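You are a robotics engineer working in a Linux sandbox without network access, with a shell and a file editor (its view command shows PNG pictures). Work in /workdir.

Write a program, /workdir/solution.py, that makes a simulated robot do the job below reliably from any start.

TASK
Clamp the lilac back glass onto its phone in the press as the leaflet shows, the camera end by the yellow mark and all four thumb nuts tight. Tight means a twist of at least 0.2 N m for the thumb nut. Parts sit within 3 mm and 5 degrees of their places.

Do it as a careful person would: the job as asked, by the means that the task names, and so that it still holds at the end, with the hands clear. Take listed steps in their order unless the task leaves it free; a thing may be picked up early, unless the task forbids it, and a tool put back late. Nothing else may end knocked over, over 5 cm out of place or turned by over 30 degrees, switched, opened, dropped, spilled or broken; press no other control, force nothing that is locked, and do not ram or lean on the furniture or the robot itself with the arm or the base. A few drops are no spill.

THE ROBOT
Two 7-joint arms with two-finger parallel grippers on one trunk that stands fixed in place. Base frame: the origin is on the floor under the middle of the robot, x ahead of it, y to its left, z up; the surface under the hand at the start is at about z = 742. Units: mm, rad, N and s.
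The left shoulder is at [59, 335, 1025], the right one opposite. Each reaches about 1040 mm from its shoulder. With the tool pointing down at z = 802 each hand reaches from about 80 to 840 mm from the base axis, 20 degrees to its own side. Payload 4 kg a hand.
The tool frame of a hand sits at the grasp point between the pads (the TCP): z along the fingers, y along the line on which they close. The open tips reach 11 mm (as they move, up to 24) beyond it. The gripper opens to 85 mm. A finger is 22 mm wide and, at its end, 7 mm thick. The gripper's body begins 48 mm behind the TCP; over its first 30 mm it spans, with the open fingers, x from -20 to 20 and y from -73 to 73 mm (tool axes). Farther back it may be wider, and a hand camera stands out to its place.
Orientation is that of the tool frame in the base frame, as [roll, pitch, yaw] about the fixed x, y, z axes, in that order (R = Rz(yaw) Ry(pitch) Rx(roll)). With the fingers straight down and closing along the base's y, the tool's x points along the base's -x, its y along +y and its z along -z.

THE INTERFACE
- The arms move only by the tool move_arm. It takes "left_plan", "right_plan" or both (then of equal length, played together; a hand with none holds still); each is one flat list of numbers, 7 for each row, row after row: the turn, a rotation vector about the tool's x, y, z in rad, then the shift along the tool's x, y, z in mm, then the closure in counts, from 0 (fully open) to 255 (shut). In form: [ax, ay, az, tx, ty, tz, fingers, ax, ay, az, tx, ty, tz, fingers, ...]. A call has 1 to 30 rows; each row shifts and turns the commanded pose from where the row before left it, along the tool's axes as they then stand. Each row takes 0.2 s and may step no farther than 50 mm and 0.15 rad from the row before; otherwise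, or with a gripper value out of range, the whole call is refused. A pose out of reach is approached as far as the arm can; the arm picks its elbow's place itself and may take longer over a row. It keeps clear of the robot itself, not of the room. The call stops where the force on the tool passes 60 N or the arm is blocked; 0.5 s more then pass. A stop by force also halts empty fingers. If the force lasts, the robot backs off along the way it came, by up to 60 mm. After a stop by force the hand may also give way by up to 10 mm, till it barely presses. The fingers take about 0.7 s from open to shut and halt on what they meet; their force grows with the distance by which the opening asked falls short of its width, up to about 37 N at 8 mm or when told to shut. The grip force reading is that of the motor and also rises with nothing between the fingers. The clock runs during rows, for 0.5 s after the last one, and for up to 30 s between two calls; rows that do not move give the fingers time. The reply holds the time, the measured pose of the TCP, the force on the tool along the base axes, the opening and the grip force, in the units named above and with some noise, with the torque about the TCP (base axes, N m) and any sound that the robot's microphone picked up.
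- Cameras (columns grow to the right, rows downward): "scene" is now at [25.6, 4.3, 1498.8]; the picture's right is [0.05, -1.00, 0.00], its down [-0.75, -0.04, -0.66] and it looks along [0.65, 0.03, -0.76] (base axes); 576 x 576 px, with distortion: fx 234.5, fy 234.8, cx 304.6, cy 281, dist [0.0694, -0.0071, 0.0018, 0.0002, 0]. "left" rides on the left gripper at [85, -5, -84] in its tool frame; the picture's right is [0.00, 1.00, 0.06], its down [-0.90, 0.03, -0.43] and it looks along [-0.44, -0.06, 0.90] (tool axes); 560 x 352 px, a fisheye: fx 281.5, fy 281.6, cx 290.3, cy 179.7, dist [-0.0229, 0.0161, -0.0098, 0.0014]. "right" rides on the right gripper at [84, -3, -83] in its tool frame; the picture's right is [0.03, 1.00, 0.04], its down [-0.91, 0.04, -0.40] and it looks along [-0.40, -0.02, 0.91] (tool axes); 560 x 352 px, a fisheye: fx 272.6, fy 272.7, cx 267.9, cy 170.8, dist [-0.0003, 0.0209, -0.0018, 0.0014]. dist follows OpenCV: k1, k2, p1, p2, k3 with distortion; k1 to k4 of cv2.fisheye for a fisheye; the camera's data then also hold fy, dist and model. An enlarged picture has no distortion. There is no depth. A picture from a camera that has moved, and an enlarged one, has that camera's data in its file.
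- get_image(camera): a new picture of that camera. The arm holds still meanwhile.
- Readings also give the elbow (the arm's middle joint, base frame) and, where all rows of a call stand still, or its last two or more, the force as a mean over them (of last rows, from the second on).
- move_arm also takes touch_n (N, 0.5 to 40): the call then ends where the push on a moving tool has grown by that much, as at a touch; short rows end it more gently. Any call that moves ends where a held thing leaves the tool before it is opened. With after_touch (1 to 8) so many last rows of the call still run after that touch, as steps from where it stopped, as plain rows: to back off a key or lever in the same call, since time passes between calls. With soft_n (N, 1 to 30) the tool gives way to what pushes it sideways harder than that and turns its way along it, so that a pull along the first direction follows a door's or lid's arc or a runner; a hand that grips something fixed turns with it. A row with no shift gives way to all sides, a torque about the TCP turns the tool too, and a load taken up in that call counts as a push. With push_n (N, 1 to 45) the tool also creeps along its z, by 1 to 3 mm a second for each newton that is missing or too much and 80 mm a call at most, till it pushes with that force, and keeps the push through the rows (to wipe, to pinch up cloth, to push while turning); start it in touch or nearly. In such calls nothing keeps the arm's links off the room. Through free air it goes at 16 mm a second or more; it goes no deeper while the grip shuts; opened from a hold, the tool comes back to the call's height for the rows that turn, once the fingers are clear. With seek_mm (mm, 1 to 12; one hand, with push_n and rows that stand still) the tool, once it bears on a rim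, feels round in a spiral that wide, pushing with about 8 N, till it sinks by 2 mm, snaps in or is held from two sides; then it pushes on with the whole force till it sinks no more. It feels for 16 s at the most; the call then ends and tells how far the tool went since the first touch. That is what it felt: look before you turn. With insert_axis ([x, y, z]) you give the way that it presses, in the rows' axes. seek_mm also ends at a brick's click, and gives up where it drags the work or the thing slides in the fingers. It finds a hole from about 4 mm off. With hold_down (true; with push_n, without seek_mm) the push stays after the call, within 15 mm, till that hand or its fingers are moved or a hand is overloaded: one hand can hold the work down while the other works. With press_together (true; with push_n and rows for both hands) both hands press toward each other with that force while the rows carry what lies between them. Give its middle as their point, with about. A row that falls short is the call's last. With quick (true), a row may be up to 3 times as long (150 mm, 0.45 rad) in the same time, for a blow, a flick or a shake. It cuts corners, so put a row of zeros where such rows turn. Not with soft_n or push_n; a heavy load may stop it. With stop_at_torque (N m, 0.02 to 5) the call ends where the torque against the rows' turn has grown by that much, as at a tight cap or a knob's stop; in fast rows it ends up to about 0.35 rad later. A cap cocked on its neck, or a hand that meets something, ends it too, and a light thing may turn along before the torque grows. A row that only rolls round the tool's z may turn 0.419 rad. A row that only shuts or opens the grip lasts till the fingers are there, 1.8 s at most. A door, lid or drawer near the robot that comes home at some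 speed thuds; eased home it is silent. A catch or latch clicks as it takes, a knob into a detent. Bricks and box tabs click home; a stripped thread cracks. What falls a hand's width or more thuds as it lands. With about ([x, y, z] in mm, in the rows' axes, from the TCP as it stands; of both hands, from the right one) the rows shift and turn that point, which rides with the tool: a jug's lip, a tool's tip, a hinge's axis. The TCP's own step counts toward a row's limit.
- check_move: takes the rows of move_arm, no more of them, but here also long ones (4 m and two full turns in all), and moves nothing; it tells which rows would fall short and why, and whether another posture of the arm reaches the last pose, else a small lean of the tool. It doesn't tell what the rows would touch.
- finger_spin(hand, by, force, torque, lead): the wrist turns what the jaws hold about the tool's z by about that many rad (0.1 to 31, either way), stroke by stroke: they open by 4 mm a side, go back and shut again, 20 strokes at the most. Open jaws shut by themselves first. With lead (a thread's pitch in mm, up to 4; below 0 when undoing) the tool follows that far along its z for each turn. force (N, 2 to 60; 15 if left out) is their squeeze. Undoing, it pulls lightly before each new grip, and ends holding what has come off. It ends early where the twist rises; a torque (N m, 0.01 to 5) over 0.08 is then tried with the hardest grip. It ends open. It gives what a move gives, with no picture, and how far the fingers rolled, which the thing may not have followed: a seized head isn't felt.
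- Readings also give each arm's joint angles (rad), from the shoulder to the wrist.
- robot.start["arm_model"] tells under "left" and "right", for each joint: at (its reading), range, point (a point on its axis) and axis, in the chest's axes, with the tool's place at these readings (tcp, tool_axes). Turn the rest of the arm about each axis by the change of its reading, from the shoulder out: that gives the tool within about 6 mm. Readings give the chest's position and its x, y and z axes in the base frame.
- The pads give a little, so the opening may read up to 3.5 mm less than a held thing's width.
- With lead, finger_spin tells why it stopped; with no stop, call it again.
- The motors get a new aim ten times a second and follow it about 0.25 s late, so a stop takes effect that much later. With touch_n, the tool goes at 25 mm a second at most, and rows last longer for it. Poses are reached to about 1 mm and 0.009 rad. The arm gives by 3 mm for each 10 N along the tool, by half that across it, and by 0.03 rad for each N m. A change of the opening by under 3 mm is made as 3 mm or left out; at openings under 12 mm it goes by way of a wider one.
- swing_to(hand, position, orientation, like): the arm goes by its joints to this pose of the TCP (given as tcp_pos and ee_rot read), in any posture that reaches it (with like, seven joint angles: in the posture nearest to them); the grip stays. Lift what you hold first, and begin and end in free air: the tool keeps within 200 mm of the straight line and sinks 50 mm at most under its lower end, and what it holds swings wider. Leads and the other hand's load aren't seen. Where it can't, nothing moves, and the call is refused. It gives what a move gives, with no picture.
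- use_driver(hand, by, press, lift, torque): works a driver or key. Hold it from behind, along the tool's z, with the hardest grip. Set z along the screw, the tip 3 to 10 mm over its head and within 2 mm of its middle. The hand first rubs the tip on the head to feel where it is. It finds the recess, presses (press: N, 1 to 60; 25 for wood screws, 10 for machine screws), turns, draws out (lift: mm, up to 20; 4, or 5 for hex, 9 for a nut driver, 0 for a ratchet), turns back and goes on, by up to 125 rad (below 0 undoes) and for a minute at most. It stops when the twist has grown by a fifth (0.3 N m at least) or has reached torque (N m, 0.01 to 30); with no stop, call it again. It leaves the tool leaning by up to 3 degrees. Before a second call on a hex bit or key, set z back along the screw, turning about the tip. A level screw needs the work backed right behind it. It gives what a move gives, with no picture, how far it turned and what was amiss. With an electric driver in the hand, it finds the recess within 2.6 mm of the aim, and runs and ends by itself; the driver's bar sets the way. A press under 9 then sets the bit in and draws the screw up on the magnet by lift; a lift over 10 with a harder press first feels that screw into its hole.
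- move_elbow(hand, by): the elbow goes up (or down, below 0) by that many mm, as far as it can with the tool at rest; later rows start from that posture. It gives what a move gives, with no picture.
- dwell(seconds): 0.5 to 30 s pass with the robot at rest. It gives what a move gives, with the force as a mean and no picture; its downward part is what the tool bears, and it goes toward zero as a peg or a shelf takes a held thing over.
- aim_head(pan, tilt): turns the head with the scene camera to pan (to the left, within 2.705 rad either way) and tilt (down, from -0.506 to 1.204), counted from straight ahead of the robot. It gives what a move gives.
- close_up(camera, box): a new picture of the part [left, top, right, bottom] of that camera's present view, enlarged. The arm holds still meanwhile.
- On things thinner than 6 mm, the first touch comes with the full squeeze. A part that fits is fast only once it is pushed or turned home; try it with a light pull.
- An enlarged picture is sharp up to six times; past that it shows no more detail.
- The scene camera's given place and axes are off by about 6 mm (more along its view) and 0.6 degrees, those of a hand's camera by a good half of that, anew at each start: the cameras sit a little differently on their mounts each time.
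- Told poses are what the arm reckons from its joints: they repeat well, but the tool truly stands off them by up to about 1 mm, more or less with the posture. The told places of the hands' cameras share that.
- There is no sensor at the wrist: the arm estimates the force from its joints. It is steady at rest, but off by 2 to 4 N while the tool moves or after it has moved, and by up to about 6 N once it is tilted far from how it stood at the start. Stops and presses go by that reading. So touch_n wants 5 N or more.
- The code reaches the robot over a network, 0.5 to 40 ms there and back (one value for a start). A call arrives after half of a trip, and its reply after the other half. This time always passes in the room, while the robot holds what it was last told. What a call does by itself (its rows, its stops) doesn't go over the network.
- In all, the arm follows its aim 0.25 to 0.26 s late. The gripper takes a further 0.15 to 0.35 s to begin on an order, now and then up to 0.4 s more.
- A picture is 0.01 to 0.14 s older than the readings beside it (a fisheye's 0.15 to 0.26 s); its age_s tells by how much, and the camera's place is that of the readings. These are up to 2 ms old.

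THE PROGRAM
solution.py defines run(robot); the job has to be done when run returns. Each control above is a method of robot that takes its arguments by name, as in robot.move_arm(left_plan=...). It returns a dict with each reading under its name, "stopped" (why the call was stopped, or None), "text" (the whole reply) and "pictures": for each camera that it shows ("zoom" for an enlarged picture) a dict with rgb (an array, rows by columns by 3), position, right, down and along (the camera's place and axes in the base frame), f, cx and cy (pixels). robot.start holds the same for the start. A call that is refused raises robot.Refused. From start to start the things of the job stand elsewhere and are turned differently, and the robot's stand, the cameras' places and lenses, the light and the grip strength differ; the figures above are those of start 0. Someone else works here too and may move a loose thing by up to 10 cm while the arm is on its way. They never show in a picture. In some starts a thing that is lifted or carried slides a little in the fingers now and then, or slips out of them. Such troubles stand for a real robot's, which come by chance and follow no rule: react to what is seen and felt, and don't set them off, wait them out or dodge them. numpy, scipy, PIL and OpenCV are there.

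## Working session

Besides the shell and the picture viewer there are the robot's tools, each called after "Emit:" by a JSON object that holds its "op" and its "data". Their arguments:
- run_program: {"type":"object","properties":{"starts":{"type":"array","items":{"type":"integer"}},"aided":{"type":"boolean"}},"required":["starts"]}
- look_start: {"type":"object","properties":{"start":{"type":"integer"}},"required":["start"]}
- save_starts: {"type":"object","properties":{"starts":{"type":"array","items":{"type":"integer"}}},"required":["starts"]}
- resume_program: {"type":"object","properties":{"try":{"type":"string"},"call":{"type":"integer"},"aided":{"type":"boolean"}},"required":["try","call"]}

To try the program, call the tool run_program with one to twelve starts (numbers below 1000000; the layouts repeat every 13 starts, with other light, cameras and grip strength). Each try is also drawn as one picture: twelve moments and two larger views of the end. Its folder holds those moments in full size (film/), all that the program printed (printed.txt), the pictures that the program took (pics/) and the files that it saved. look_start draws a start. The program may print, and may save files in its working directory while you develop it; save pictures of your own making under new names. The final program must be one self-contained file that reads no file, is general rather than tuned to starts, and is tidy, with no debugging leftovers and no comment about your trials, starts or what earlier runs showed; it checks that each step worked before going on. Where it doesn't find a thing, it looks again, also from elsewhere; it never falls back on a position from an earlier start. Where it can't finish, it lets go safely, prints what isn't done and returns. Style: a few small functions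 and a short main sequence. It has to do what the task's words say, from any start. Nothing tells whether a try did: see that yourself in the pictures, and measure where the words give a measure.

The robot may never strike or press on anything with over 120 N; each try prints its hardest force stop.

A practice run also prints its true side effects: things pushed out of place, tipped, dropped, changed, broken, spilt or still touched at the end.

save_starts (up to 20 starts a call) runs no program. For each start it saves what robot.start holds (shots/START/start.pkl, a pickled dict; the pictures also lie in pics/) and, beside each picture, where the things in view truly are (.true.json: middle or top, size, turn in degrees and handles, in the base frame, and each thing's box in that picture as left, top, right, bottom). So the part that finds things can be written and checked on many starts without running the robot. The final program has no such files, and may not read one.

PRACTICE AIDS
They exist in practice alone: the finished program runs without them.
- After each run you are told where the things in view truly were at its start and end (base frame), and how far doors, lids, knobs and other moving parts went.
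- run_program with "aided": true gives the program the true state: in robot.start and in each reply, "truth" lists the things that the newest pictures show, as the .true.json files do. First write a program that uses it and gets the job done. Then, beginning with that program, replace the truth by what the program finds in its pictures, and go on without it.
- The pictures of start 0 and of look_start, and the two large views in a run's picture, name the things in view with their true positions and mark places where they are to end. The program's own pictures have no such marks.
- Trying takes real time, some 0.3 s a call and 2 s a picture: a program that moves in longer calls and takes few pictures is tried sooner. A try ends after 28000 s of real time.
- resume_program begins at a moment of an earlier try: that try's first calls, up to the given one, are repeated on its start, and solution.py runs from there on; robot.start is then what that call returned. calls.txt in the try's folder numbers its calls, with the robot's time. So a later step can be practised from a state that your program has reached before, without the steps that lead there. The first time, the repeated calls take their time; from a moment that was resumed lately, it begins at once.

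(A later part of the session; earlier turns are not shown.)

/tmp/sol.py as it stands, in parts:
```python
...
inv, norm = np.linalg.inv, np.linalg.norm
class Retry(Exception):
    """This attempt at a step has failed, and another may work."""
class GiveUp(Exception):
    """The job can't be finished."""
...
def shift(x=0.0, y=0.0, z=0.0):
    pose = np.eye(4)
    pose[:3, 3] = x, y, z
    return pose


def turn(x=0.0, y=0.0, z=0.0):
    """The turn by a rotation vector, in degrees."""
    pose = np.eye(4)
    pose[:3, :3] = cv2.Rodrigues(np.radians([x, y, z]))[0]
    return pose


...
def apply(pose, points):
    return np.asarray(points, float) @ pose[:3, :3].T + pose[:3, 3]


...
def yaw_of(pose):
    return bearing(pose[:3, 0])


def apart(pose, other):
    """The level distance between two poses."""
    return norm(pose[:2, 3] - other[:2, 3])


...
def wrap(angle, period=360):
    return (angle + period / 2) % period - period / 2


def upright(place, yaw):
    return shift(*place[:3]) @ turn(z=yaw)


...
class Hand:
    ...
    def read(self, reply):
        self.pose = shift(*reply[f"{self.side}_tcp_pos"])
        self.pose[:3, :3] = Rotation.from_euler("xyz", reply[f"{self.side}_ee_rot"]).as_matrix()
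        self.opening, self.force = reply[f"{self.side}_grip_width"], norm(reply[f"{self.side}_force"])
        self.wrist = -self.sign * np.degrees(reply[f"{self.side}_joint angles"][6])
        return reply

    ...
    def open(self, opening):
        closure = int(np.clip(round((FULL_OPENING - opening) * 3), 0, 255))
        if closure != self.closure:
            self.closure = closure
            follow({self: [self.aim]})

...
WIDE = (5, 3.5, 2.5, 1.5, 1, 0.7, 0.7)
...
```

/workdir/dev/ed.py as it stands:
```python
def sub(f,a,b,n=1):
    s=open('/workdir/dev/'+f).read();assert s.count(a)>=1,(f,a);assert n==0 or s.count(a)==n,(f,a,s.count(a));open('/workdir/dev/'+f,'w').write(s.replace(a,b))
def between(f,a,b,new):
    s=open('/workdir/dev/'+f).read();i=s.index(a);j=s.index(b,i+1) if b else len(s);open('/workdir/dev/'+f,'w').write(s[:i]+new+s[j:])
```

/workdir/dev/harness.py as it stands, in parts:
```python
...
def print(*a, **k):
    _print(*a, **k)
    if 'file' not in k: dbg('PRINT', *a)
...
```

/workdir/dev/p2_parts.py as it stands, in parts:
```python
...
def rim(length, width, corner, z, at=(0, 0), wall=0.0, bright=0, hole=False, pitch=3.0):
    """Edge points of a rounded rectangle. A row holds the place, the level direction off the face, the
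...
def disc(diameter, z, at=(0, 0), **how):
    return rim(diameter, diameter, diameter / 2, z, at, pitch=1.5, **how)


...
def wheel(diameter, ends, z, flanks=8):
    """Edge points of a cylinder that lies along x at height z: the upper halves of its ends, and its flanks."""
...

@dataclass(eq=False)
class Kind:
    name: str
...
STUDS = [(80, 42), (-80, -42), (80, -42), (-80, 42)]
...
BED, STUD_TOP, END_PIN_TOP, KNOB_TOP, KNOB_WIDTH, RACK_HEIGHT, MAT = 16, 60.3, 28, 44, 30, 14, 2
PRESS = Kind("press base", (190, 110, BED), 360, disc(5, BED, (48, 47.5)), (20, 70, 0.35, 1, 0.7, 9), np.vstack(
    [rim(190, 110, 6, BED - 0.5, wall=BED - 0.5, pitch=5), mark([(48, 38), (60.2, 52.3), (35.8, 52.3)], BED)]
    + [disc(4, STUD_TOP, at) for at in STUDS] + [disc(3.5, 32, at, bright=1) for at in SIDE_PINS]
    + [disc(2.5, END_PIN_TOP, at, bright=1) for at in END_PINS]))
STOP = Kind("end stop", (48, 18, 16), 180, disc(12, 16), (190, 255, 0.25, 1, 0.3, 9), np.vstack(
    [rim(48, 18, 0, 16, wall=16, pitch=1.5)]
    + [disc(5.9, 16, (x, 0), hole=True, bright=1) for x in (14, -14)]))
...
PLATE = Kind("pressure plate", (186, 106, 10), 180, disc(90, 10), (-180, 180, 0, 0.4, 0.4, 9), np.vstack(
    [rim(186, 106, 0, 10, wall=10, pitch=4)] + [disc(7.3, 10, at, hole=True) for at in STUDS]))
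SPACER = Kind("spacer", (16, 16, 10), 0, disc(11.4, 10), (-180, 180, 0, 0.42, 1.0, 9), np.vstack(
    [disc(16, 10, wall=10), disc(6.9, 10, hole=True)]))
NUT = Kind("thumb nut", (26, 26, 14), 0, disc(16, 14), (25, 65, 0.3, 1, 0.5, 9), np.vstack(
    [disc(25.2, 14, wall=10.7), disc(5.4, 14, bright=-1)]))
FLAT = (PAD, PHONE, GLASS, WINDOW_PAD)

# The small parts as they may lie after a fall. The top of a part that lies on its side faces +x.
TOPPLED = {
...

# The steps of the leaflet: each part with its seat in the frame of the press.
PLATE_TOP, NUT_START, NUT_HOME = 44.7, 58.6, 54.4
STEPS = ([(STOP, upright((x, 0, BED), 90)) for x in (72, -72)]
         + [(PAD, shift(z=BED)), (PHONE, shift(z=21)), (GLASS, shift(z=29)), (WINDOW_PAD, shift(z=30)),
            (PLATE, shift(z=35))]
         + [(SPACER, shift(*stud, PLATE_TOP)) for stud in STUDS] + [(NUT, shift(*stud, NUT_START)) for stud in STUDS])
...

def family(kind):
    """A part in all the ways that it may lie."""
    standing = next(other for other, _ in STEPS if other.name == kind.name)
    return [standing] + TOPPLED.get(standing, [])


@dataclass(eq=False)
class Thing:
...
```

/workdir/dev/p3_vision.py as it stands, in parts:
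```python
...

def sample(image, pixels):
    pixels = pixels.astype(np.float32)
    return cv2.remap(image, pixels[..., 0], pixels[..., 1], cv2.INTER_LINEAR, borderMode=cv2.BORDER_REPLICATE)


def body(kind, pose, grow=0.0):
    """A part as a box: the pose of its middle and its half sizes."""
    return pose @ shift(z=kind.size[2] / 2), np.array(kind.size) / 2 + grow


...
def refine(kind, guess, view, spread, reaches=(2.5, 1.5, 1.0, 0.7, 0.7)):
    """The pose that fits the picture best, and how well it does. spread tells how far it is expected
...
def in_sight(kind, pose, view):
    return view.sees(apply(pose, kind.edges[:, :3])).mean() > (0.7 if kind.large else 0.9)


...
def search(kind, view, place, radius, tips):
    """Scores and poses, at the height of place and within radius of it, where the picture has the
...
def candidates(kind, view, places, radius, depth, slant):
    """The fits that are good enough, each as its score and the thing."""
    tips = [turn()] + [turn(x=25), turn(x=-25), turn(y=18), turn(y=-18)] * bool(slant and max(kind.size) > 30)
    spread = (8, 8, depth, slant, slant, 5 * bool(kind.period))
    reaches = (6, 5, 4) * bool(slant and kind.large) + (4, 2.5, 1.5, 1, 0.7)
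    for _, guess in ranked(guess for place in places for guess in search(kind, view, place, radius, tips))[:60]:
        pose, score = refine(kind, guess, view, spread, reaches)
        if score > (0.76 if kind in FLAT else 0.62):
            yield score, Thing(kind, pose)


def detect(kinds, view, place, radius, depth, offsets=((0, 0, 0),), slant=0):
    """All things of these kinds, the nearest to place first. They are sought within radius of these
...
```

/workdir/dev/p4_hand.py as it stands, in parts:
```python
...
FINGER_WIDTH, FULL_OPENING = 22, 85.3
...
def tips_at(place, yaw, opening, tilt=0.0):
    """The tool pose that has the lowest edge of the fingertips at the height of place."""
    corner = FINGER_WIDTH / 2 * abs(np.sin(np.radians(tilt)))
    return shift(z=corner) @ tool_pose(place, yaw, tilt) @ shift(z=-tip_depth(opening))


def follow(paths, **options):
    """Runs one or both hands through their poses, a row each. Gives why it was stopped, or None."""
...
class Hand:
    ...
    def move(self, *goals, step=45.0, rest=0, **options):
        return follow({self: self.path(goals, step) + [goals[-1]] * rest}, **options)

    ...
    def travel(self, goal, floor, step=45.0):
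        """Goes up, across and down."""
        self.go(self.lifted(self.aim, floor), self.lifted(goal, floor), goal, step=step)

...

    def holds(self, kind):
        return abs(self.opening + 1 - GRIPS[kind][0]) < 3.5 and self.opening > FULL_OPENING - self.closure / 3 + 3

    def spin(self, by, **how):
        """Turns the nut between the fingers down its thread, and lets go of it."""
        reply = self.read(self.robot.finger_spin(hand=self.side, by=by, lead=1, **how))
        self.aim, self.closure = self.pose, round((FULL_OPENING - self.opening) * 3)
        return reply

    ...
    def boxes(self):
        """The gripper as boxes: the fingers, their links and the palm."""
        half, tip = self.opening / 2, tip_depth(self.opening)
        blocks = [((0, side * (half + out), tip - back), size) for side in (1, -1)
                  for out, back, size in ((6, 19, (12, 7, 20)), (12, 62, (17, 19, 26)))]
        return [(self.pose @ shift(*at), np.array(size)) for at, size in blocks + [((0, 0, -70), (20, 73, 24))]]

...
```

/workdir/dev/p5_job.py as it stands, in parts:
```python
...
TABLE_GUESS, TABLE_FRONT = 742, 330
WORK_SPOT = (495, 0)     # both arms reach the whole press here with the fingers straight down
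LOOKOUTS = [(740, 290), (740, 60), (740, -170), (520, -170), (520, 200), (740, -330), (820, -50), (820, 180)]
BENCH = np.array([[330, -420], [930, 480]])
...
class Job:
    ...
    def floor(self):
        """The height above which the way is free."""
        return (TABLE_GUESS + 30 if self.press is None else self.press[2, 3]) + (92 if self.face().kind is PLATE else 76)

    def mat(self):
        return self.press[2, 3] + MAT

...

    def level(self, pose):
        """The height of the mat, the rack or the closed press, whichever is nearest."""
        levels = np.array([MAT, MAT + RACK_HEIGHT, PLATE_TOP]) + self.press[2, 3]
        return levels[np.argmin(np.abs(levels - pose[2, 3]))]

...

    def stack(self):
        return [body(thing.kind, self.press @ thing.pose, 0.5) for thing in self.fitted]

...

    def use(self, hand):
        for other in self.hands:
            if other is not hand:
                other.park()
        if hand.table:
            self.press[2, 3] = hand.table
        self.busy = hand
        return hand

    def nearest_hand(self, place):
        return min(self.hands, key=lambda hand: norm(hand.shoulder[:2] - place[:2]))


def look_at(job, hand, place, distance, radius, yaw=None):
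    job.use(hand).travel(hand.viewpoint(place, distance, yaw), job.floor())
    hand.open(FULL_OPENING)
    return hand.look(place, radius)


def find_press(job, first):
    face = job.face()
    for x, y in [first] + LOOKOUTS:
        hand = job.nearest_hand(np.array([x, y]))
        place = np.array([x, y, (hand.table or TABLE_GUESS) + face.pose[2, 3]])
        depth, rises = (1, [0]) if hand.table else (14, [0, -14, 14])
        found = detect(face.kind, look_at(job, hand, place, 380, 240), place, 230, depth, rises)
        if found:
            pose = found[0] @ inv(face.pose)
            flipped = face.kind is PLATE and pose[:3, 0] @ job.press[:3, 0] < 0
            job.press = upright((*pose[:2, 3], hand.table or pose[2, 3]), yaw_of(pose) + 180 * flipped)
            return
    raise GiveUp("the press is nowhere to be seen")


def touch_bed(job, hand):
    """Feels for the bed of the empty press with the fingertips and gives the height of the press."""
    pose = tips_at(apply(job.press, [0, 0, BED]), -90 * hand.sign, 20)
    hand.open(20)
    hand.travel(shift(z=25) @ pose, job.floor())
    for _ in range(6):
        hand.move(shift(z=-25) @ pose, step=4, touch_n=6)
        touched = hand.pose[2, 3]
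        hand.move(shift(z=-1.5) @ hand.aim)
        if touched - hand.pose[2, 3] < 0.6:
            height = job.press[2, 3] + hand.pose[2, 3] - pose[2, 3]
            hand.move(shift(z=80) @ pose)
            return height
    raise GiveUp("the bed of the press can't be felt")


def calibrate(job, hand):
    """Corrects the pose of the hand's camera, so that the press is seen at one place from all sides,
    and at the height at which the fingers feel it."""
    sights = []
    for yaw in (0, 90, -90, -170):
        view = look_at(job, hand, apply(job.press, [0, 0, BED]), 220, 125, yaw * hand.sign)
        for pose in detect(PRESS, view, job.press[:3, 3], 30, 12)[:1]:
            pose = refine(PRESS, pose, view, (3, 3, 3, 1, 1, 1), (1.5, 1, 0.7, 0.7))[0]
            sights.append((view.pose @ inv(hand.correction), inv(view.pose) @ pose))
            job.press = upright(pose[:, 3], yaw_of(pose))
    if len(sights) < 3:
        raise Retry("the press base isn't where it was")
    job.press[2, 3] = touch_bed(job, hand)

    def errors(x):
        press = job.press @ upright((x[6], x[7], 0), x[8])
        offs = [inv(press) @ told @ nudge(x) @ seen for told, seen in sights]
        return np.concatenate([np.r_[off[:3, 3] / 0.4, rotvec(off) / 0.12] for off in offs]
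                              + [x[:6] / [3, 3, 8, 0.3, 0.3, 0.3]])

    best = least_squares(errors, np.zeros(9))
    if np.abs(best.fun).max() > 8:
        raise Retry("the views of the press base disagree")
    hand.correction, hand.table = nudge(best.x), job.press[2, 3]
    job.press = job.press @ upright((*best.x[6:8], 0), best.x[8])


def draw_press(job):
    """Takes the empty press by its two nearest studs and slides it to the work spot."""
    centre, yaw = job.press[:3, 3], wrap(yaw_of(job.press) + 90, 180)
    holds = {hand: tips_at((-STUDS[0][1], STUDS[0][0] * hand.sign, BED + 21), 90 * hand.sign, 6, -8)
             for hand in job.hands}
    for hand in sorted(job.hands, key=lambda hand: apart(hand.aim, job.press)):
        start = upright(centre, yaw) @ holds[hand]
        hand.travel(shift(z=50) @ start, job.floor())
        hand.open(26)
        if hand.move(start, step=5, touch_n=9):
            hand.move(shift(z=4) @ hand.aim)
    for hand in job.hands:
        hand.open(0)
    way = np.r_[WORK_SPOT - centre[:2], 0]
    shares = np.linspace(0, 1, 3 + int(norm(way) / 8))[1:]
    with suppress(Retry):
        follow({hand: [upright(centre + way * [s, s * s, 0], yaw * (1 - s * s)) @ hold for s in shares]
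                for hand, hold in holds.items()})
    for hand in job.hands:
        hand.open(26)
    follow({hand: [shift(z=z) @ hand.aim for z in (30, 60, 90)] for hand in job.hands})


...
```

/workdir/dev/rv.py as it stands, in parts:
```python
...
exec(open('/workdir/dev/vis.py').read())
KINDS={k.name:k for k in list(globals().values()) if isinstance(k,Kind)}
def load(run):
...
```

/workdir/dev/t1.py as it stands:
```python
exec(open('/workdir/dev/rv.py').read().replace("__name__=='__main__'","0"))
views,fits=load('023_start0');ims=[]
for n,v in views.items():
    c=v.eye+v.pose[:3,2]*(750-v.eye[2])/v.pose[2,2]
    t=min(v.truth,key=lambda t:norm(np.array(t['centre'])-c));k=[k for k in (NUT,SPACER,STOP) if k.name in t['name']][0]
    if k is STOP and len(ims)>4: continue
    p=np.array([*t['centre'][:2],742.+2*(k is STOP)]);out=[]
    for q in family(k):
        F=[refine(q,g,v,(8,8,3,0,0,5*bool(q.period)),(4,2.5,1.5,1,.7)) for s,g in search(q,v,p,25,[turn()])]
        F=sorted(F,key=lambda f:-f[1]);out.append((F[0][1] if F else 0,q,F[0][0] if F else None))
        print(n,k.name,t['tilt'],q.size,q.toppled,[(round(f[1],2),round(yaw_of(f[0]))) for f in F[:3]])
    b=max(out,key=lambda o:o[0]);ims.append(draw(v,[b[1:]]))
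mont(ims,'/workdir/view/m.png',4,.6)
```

View /workdir/view/m.png

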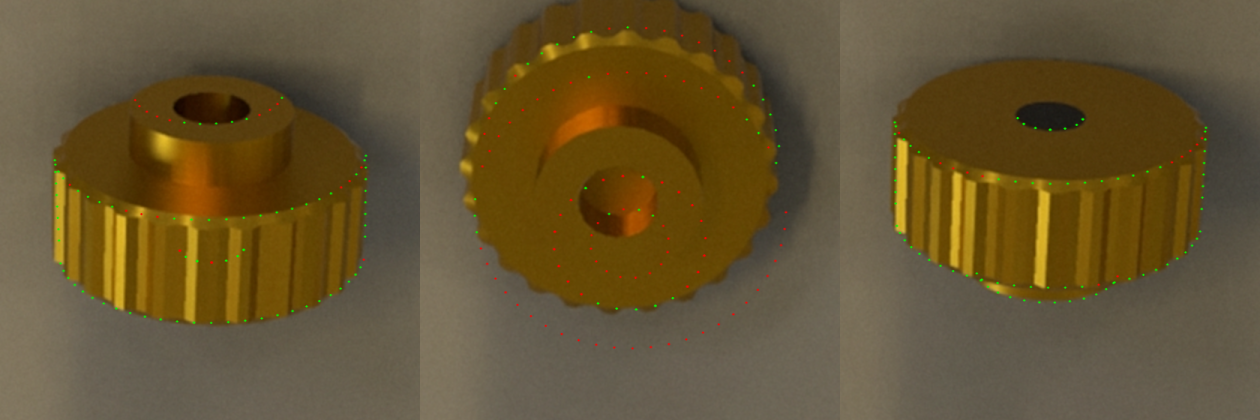

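```bash
cd /workdir/dev && python3 - <<'E'
from ed import *
f='p2_parts.py'
between(f,"# The small parts as they may lie","# The steps of the leaflet",'''# The small parts as they may lie after a fall. The top of one that lies on its side faces +x.
LYING_STOP = Kind(STOP.name, (16, 48, 18), 180, disc(10, 18), STOP.colour, rim(16, 48, 0, 18, wall=18, pitch=1.5), True)
LYING_SPACER = Kind(SPACER.name, (10, 16, 16), 180, disc(5, 16), (-180, 180, 0, 0.42, 0.8, 9), wheel(16, (-5, 5), 8), True)
LYING_NUT = Kind(NUT.name, (14, 26, 26), 360, disc(6, 26, (2.5, 0)), (20, 65, 0.3, 1, 0.2, 9), np.vstack(
    [wheel(25.4, (-2, 7), 13), wheel(13.2, (-7,), 13, 0), wheel(5.8, (-7, 7), 13, 0)]), True)
UPTURNED_NUT = Kind(NUT.name, NUT.size, 0, disc(3, 14), (10, 65, 0.5, 1, 0, 9), np.vstack(
    [disc(25.2, 9, wall=9), disc(13.2, 14, wall=5), disc(6.2, 14), disc(6.2, 14)]), True)
LIES = (STOP, LYING_STOP, *FLAT, PLATE, SPACER, LYING_SPACER, NUT, LYING_NUT, UPTURNED_NUT)

''')
between(f,"def family","@dataclass(eq=False)\nclass Thing",'''def family(kind):
    """A part in all the ways that it may lie."""
    return [other for other in LIES if other.name == kind.name]


''')
f='p3_vision.py'
sub(f,'''    tips = [turn()] + [turn(x=25), turn(x=-25), turn(y=18), turn(y=-18)] * bool(slant and max(kind.size) > 30)
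''','''    tips = [turn()]
    if slant and not kind.period:
        tips += [turn(z=yaw) @ turn(y=35) for yaw in range(0, 360, 45)]
    elif slant and max(kind.size) > 30:
        tips += [turn(x=25), turn(x=-25), turn(y=18), turn(y=-18)]
''')
E
sed -i 's/if k is STOP and len(ims)>4: continue/if 10<n<20: continue/; s/round(f\[1\],2)/round(float(f[1]),2)/' t1.py; python3 t1.py
cat > t3.py <<'E'
# false positives of toppled models on the confirm views of earlier runs; nut wall 9 vs 10.7
exec(open('/workdir/dev/rv.py').read().replace("__name__=='__main__'","0").replace("isinstance(k,Kind)","isinstance(k,Kind) and not k.toppled"))
N9=Kind(NUT.name,NUT.size,0,NUT.patch,NUT.colour,np.vstack([disc(25.2, 14, wall=9), disc(5.4, 14, bright=-1)]))
import collections;S=collections.defaultdict(list);W=[]
for run in('022_start2','022_start5','022_start1'):
    views,fits=load(run);seen=set()
    for f in fits:
        k=KINDS[f['kind']];v=views[f['n']];key=(f['n'],k.name,*np.round(f['pose'][:2,3]/15))
        if k.large or f['q']<.7 or key in seen: continue
        seen.add(key);v.boxes=f['boxes']
        if k is NUT: p,q=refine(N9,f['pose'],v,f['spread']);W.append((q-f['q'],norm((p-f['pose'])[:2,3])))
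        if f['by']!='detect':continue
        near=norm(v.eye-f['pose'][:3,3])<250
        S[k.name,near].append([max([refine(q,g,v,(8,8,3,0,0,5*bool(q.period)),(4,2.5,1.5,1,.7))[1] for s,g in search(q,v,f['pose'][:3,3],12,[turn()])],default=0) for q in family(k)])
for k,v in S.items(): v=np.array(v);print(k,len(v),'min',v.min(0),'med',np.median(v,0),'max',v.max(0),'margin',(v[:,0]-v[:,1:].max(1)).min().round(2))
print(np.mean(W,0),np.max(W,0))
E
python3 t3.py
```

```text
3 thumb nut 90 (26, 26, 14) False [(0.44, 0)]
3 thumb nut 90 (14, 26, 26) True [(0.73, -89), (0.7, 92)]
3 thumb nut 90 (26, 26, 14) True [(0.58, 0)]
5 thumb nut 180 (26, 26, 14) False [(0.67, 0)]
5 thumb nut 180 (14, 26, 26) True [(0.36, 114)]
5 thumb nut 180 (26, 26, 14) True [(0.76, 0)]
7 thumb nut 90 (26, 26, 14) False [(0.46, 0)]
7 thumb nut 90 (14, 26, 26) True [(0.86, 92), (0.69, -89)]
7 thumb nut 90 (26, 26, 14) True [(0.38, 0), (0.37, 0)]
9 thumb nut 0 (26, 26, 14) False [(0.86, 0)]
9 thumb nut 0 (14, 26, 26) True [(0.35, 94)]
9 thumb nut 0 (26, 26, 14) True []
21 spacer 90 (16, 16, 10) False [(0.41, 0)]
21 spacer 90 (10, 16, 16) True [(0.98, 90)]
23 spacer 180 (16, 16, 10) False [(0.96, 0)]
23 spacer 180 (10, 16, 16) True [(0.44, 96)]
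('end stop', np.False_) 12 min [0.87 0.62] med [1.   0.79] max [1. 1.] margin -0.11
('thumb nut', np.False_) 33 min [0.78 0.   0.  ] med [0.88 0.47 0.4 ] max [0.97 0.6  0.62] margin 0.24
('spacer', np.False_) 33 min [0.77 0.  ] med [0.96 0.62] max [1.   0.81] margin 0.06
('end stop', np.True_) 6 min [0.97 0.8 ] med [0.99 0.84] max [1.   0.93] margin 0.04
('spacer', np.True_) 8 min [1. 0.] med [1.   0.48] max [1.   0.52] margin 0.48
('thumb nut', np.True_) 8 min [0.94 0.39 0.  ] med [0.96 0.42 0.  ] max [0.98 0.46 0.  ] margin 0.49
[-0.04  0.62] [0.1  2.14]
```

```bash
cd /workdir/dev && python3 - <<'E'
from ed import *
sub('p2_parts.py',"wheel(13.2, (-7,), 13, 0), wheel(5.8, (-7, 7), 13, 0)]), True)","wheel(13.2, (-7, -2), 13, 4), wheel(5.8, (-7, 7, 7), 13, 0)]), True)")
sub('p3_vision.py','''    """The fits that are good enough, each as its score and the thing."""''','''    """The fits that are good enough, each as its score and the thing. A lying stop counts for less,
    since a standing one has much the same outline."""''')
sub('p3_vision.py',"yield score, Thing(kind, pose)","yield score - 0.12 * (kind is LYING_STOP), Thing(kind, pose)")

# ---------------- hand
f='p4_hand.py'
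between(f,"    def holds(","    def spin(",'''    def blocked(self):
        """Whether something keeps the fingers apart."""
        return self.opening > FULL_OPENING - self.closure / 3 + 3

    def holds(self, load):
        return self.blocked() and abs(self.opening + 0.7 - load.width) < 3.5

''')

# ---------------- job
f='p5_job.py'
sub(f,"WORK_SPOT = (495, 0)     # both arms reach the whole press here with the fingers straight down",
"WORK_ZONE = np.array([[495, -70], [495, 70]])   # both arms reach the whole press here with the fingers straight down")
sub(f,'''    def level(self, pose):
        """The height of the mat, the rack or the closed press, whichever is nearest."""''','''    def on_press(self, pose):
        return (np.abs(apply(inv(self.press), pose[:3, 3]))[:2] < np.array(PRESS.size[:2]) / 2).all()

    def level(self, pose):
        """The height of the mat, the rack or the closed press, whichever is nearest."""''')
between(f,"    def stack(","    def use(",'''    def stack(self, above=0.0):
        """The things in the press that sit above this height, as boxes."""
        return [body(thing.kind, self.press @ thing.pose, 0.5) for thing in self.fitted if thing.pose[2, 3] > above]

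    def note(self, seen):
        self.loose = [thing for thing in self.loose if thing.kind.name != seen.kind.name
                      or apart(thing.pose, seen.pose) > 0.8 * family(seen.kind)[0].size[1]] + [seen]

''')
between(f,"def find_press","def touch_bed",'''def rises(*heights):
    return [(0, 0, height) for height in heights]


def track_press(job, view):
    """Corrects the pose of the press by its outline. Tells whether it is still about there."""
    face = job.face()
    pose, score = refine(face.kind, job.press @ face.pose, view, (3, 3, 0, 0, 0, 1), WIDE[1:])
    if score > 0.4:
        job.press = pose @ inv(face.pose)
    return score > 0.4


def find_press(job):
    face = job.face()
    for x, y in [(700, 20) if job.press is None else job.press[:2, 3]] + LOOKOUTS:
        hand = job.nearest_hand(np.array([x, y]))
        place = np.array([x, y, (hand.table or TABLE_GUESS) + face.pose[2, 3]])
        view = look_at(job, hand, place, 380, 240)
        view.boxes += job.stack(face.pose[2, 3])
        found = detect([face.kind], view, place, 230, *((1,) if hand.table else (14, rises(0, -14, 14))))
        if found:
            pose = found[0].pose @ inv(face.pose)
            flipped = bool(job.fitted) and pose[:3, 0] @ job.press[:3, 0] < 0
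            job.press = upright((*pose[:2, 3], hand.table or pose[2, 3]), yaw_of(pose) + 180 * flipped)
        if found or (hand.table and track_press(job, view)):
            return
    raise GiveUp("the press is nowhere to be seen")


''')
sub(f,'''        for pose in detect(PRESS, view, job.press[:3, 3], 30, 12)[:1]:
            pose = refine(PRESS, pose, view,''','''        for press in detect([PRESS], view, job.press[:3, 3], 30, 12)[:1]:
            pose = refine(PRESS, press.pose, view,''')
between(f,"def draw_press",None,'''def squared(press):
    """The frame of the press, turned so that x runs across it and away from the robot."""
    return upright(press[:, 3], wrap(yaw_of(press) + 90, 180))


def haul(job, holds, width, way, pitch=0.0):
    """Takes the press with both hands and slides it along way, tipped by pitch on to its near edge."""
    for hand in sorted(job.hands, key=lambda hand: apart(hand.aim, job.press)):
        start = squared(job.press) @ holds[hand]
        hand.travel(shift(z=50) @ start, job.floor())
        hand.open(width + 20)
        if hand.move(start, step=5, touch_n=9):
            hand.move(shift(z=4) @ hand.aim)
    for hand in job.hands:
        hand.open(0)
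    edge, shares = shift(-PRESS.size[1] / 2), np.linspace(0, 1, 3 + int(norm(way) / 8))
    ramp = [0.3, 0.6, 1, 1, 1, 1] * bool(pitch)
    stages = [(0, tip) for tip in ramp] + [(share, 1) for share in shares] + [(1, tip - 0.3) for tip in ramp[::-1]]
    with suppress(Retry):
        follow({hand: [shift(*way * share) @ squared(job.press) @ edge @ turn(y=-pitch * tip) @ inv(edge) @ hold
                       for share, tip in stages] for hand, hold in holds.items()})
    for hand in job.hands:
        hand.open(width + 20)
    follow({hand: [shift(-z / 2, 0, z + 25) @ hand.aim for z in (0, 30, 60)] for hand in job.hands})
    job.press = goal = shift(*way[:2]) @ job.press
    find_press(job)
    if apart(job.press, goal) > 25:
        raise Retry("the press didn't follow the hands")


def set_up(job):
    """Finds the press, draws it within easy reach of both arms by its near studs and calibrates their cameras on it."""
    find_press(job)
    job.home = job.press if job.home is None else job.home
    way = np.clip(job.press[:2, 3], *WORK_ZONE) - job.press[:2, 3]
    if norm(way) > 25 and job.face().kind is PRESS:
        along, across = STUDS[0]
        haul(job, {hand: tips_at((-across, along * hand.sign, BED + 21), 90 * hand.sign, 6, -8) for hand in job.hands}, 6, way)
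    for hand in sorted(job.hands, key=lambda hand: apart(hand.aim, job.press)):
        if not hand.table:
            calibrate(job, hand)


def put_press_back(job):
    """Takes the closed press by its far nuts, and slides it up over the mat's edge to where it stood."""
    along, across = STUDS[0]
    holds = {hand: tips_at((across + 3, along * hand.sign, NUT_HOME + 1), -12 * hand.sign, NUT.size[0], 20)
             for hand in job.hands}
    haul(job, holds, NUT.size[0], np.r_[job.home[:2, 3] - job.press[:2, 3], MAT], pitch=6)


def survey(job, *lookouts):
    """Notes the loose things that lie round each lookout, and forgets those that have gone from there."""
    for x, y in lookouts:
        place = np.array([x, y, job.mat()])
        view = look_at(job, job.nearest_hand(place), place, 400, 215)
        view.boxes += [body(PRESS, job.press, 1)] + job.stack()
        job.loose = [thing for thing in job.loose if not in_sight(thing.kind, thing.pose, view)]
        for kind in dict(STEPS[len(job.fitted):]):
            for thing in detect([kind], view, place, 300, *((3, rises(0, RACK_HEIGHT)) if kind in FLAT else (1,))):
                if in_sight(kind, thing.pose, view) and (np.clip(thing.pose[:2, 3], *BENCH) == thing.pose[:2, 3]).all():
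                    job.note(thing)


def hunt(job, kind, place):
    """Looks round place for parts of this kind that have toppled, or lie askew or on other things."""
    place = np.array([*place[:2], job.mat()])
    view = look_at(job, job.nearest_hand(place), place, 300, 165)
    offsets = list(product((-80, 0, 80), (-80, 0, 80), (0, 15, 30, 45, 60)))
    fitted = [job.press @ thing.pose for thing in job.fitted if thing.kind is kind]
    for thing in detect(family(kind), view, place, 57, 8, offsets, slant=10):
        if all(norm(thing.pose[:3, 3] - pose[:3, 3]) > 12 for pose in fitted):
            job.note(thing)


''')
sub('p3_vision.py',"def sample(image","WIDE = (5, 3.5, 2.5, 1.5, 1, 0.7, 0.7)      # reaches for fitting a part that may be well off its guess\n\n\ndef sample(image")
E
python3 t1.py | head -9
```

```text
3 thumb nut 90 (26, 26, 14) False [(0.44, 0)]
3 thumb nut 90 (14, 26, 26) True [(0.67, -89), (0.64, 91), (0.38, 3)]
3 thumb nut 90 (26, 26, 14) True [(0.58, 0)]
5 thumb nut 180 (26, 26, 14) False [(0.67, 0)]
5 thumb nut 180 (14, 26, 26) True [(0.36, 114)]
5 thumb nut 180 (26, 26, 14) True [(0.76, 0)]
7 thumb nut 90 (26, 26, 14) False [(0.46, 0)]
7 thumb nut 90 (14, 26, 26) True [(0.78, 93)]
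7 thumb nut 90 (26, 26, 14) True [(0.38, 0), (0.37, 0)]
```

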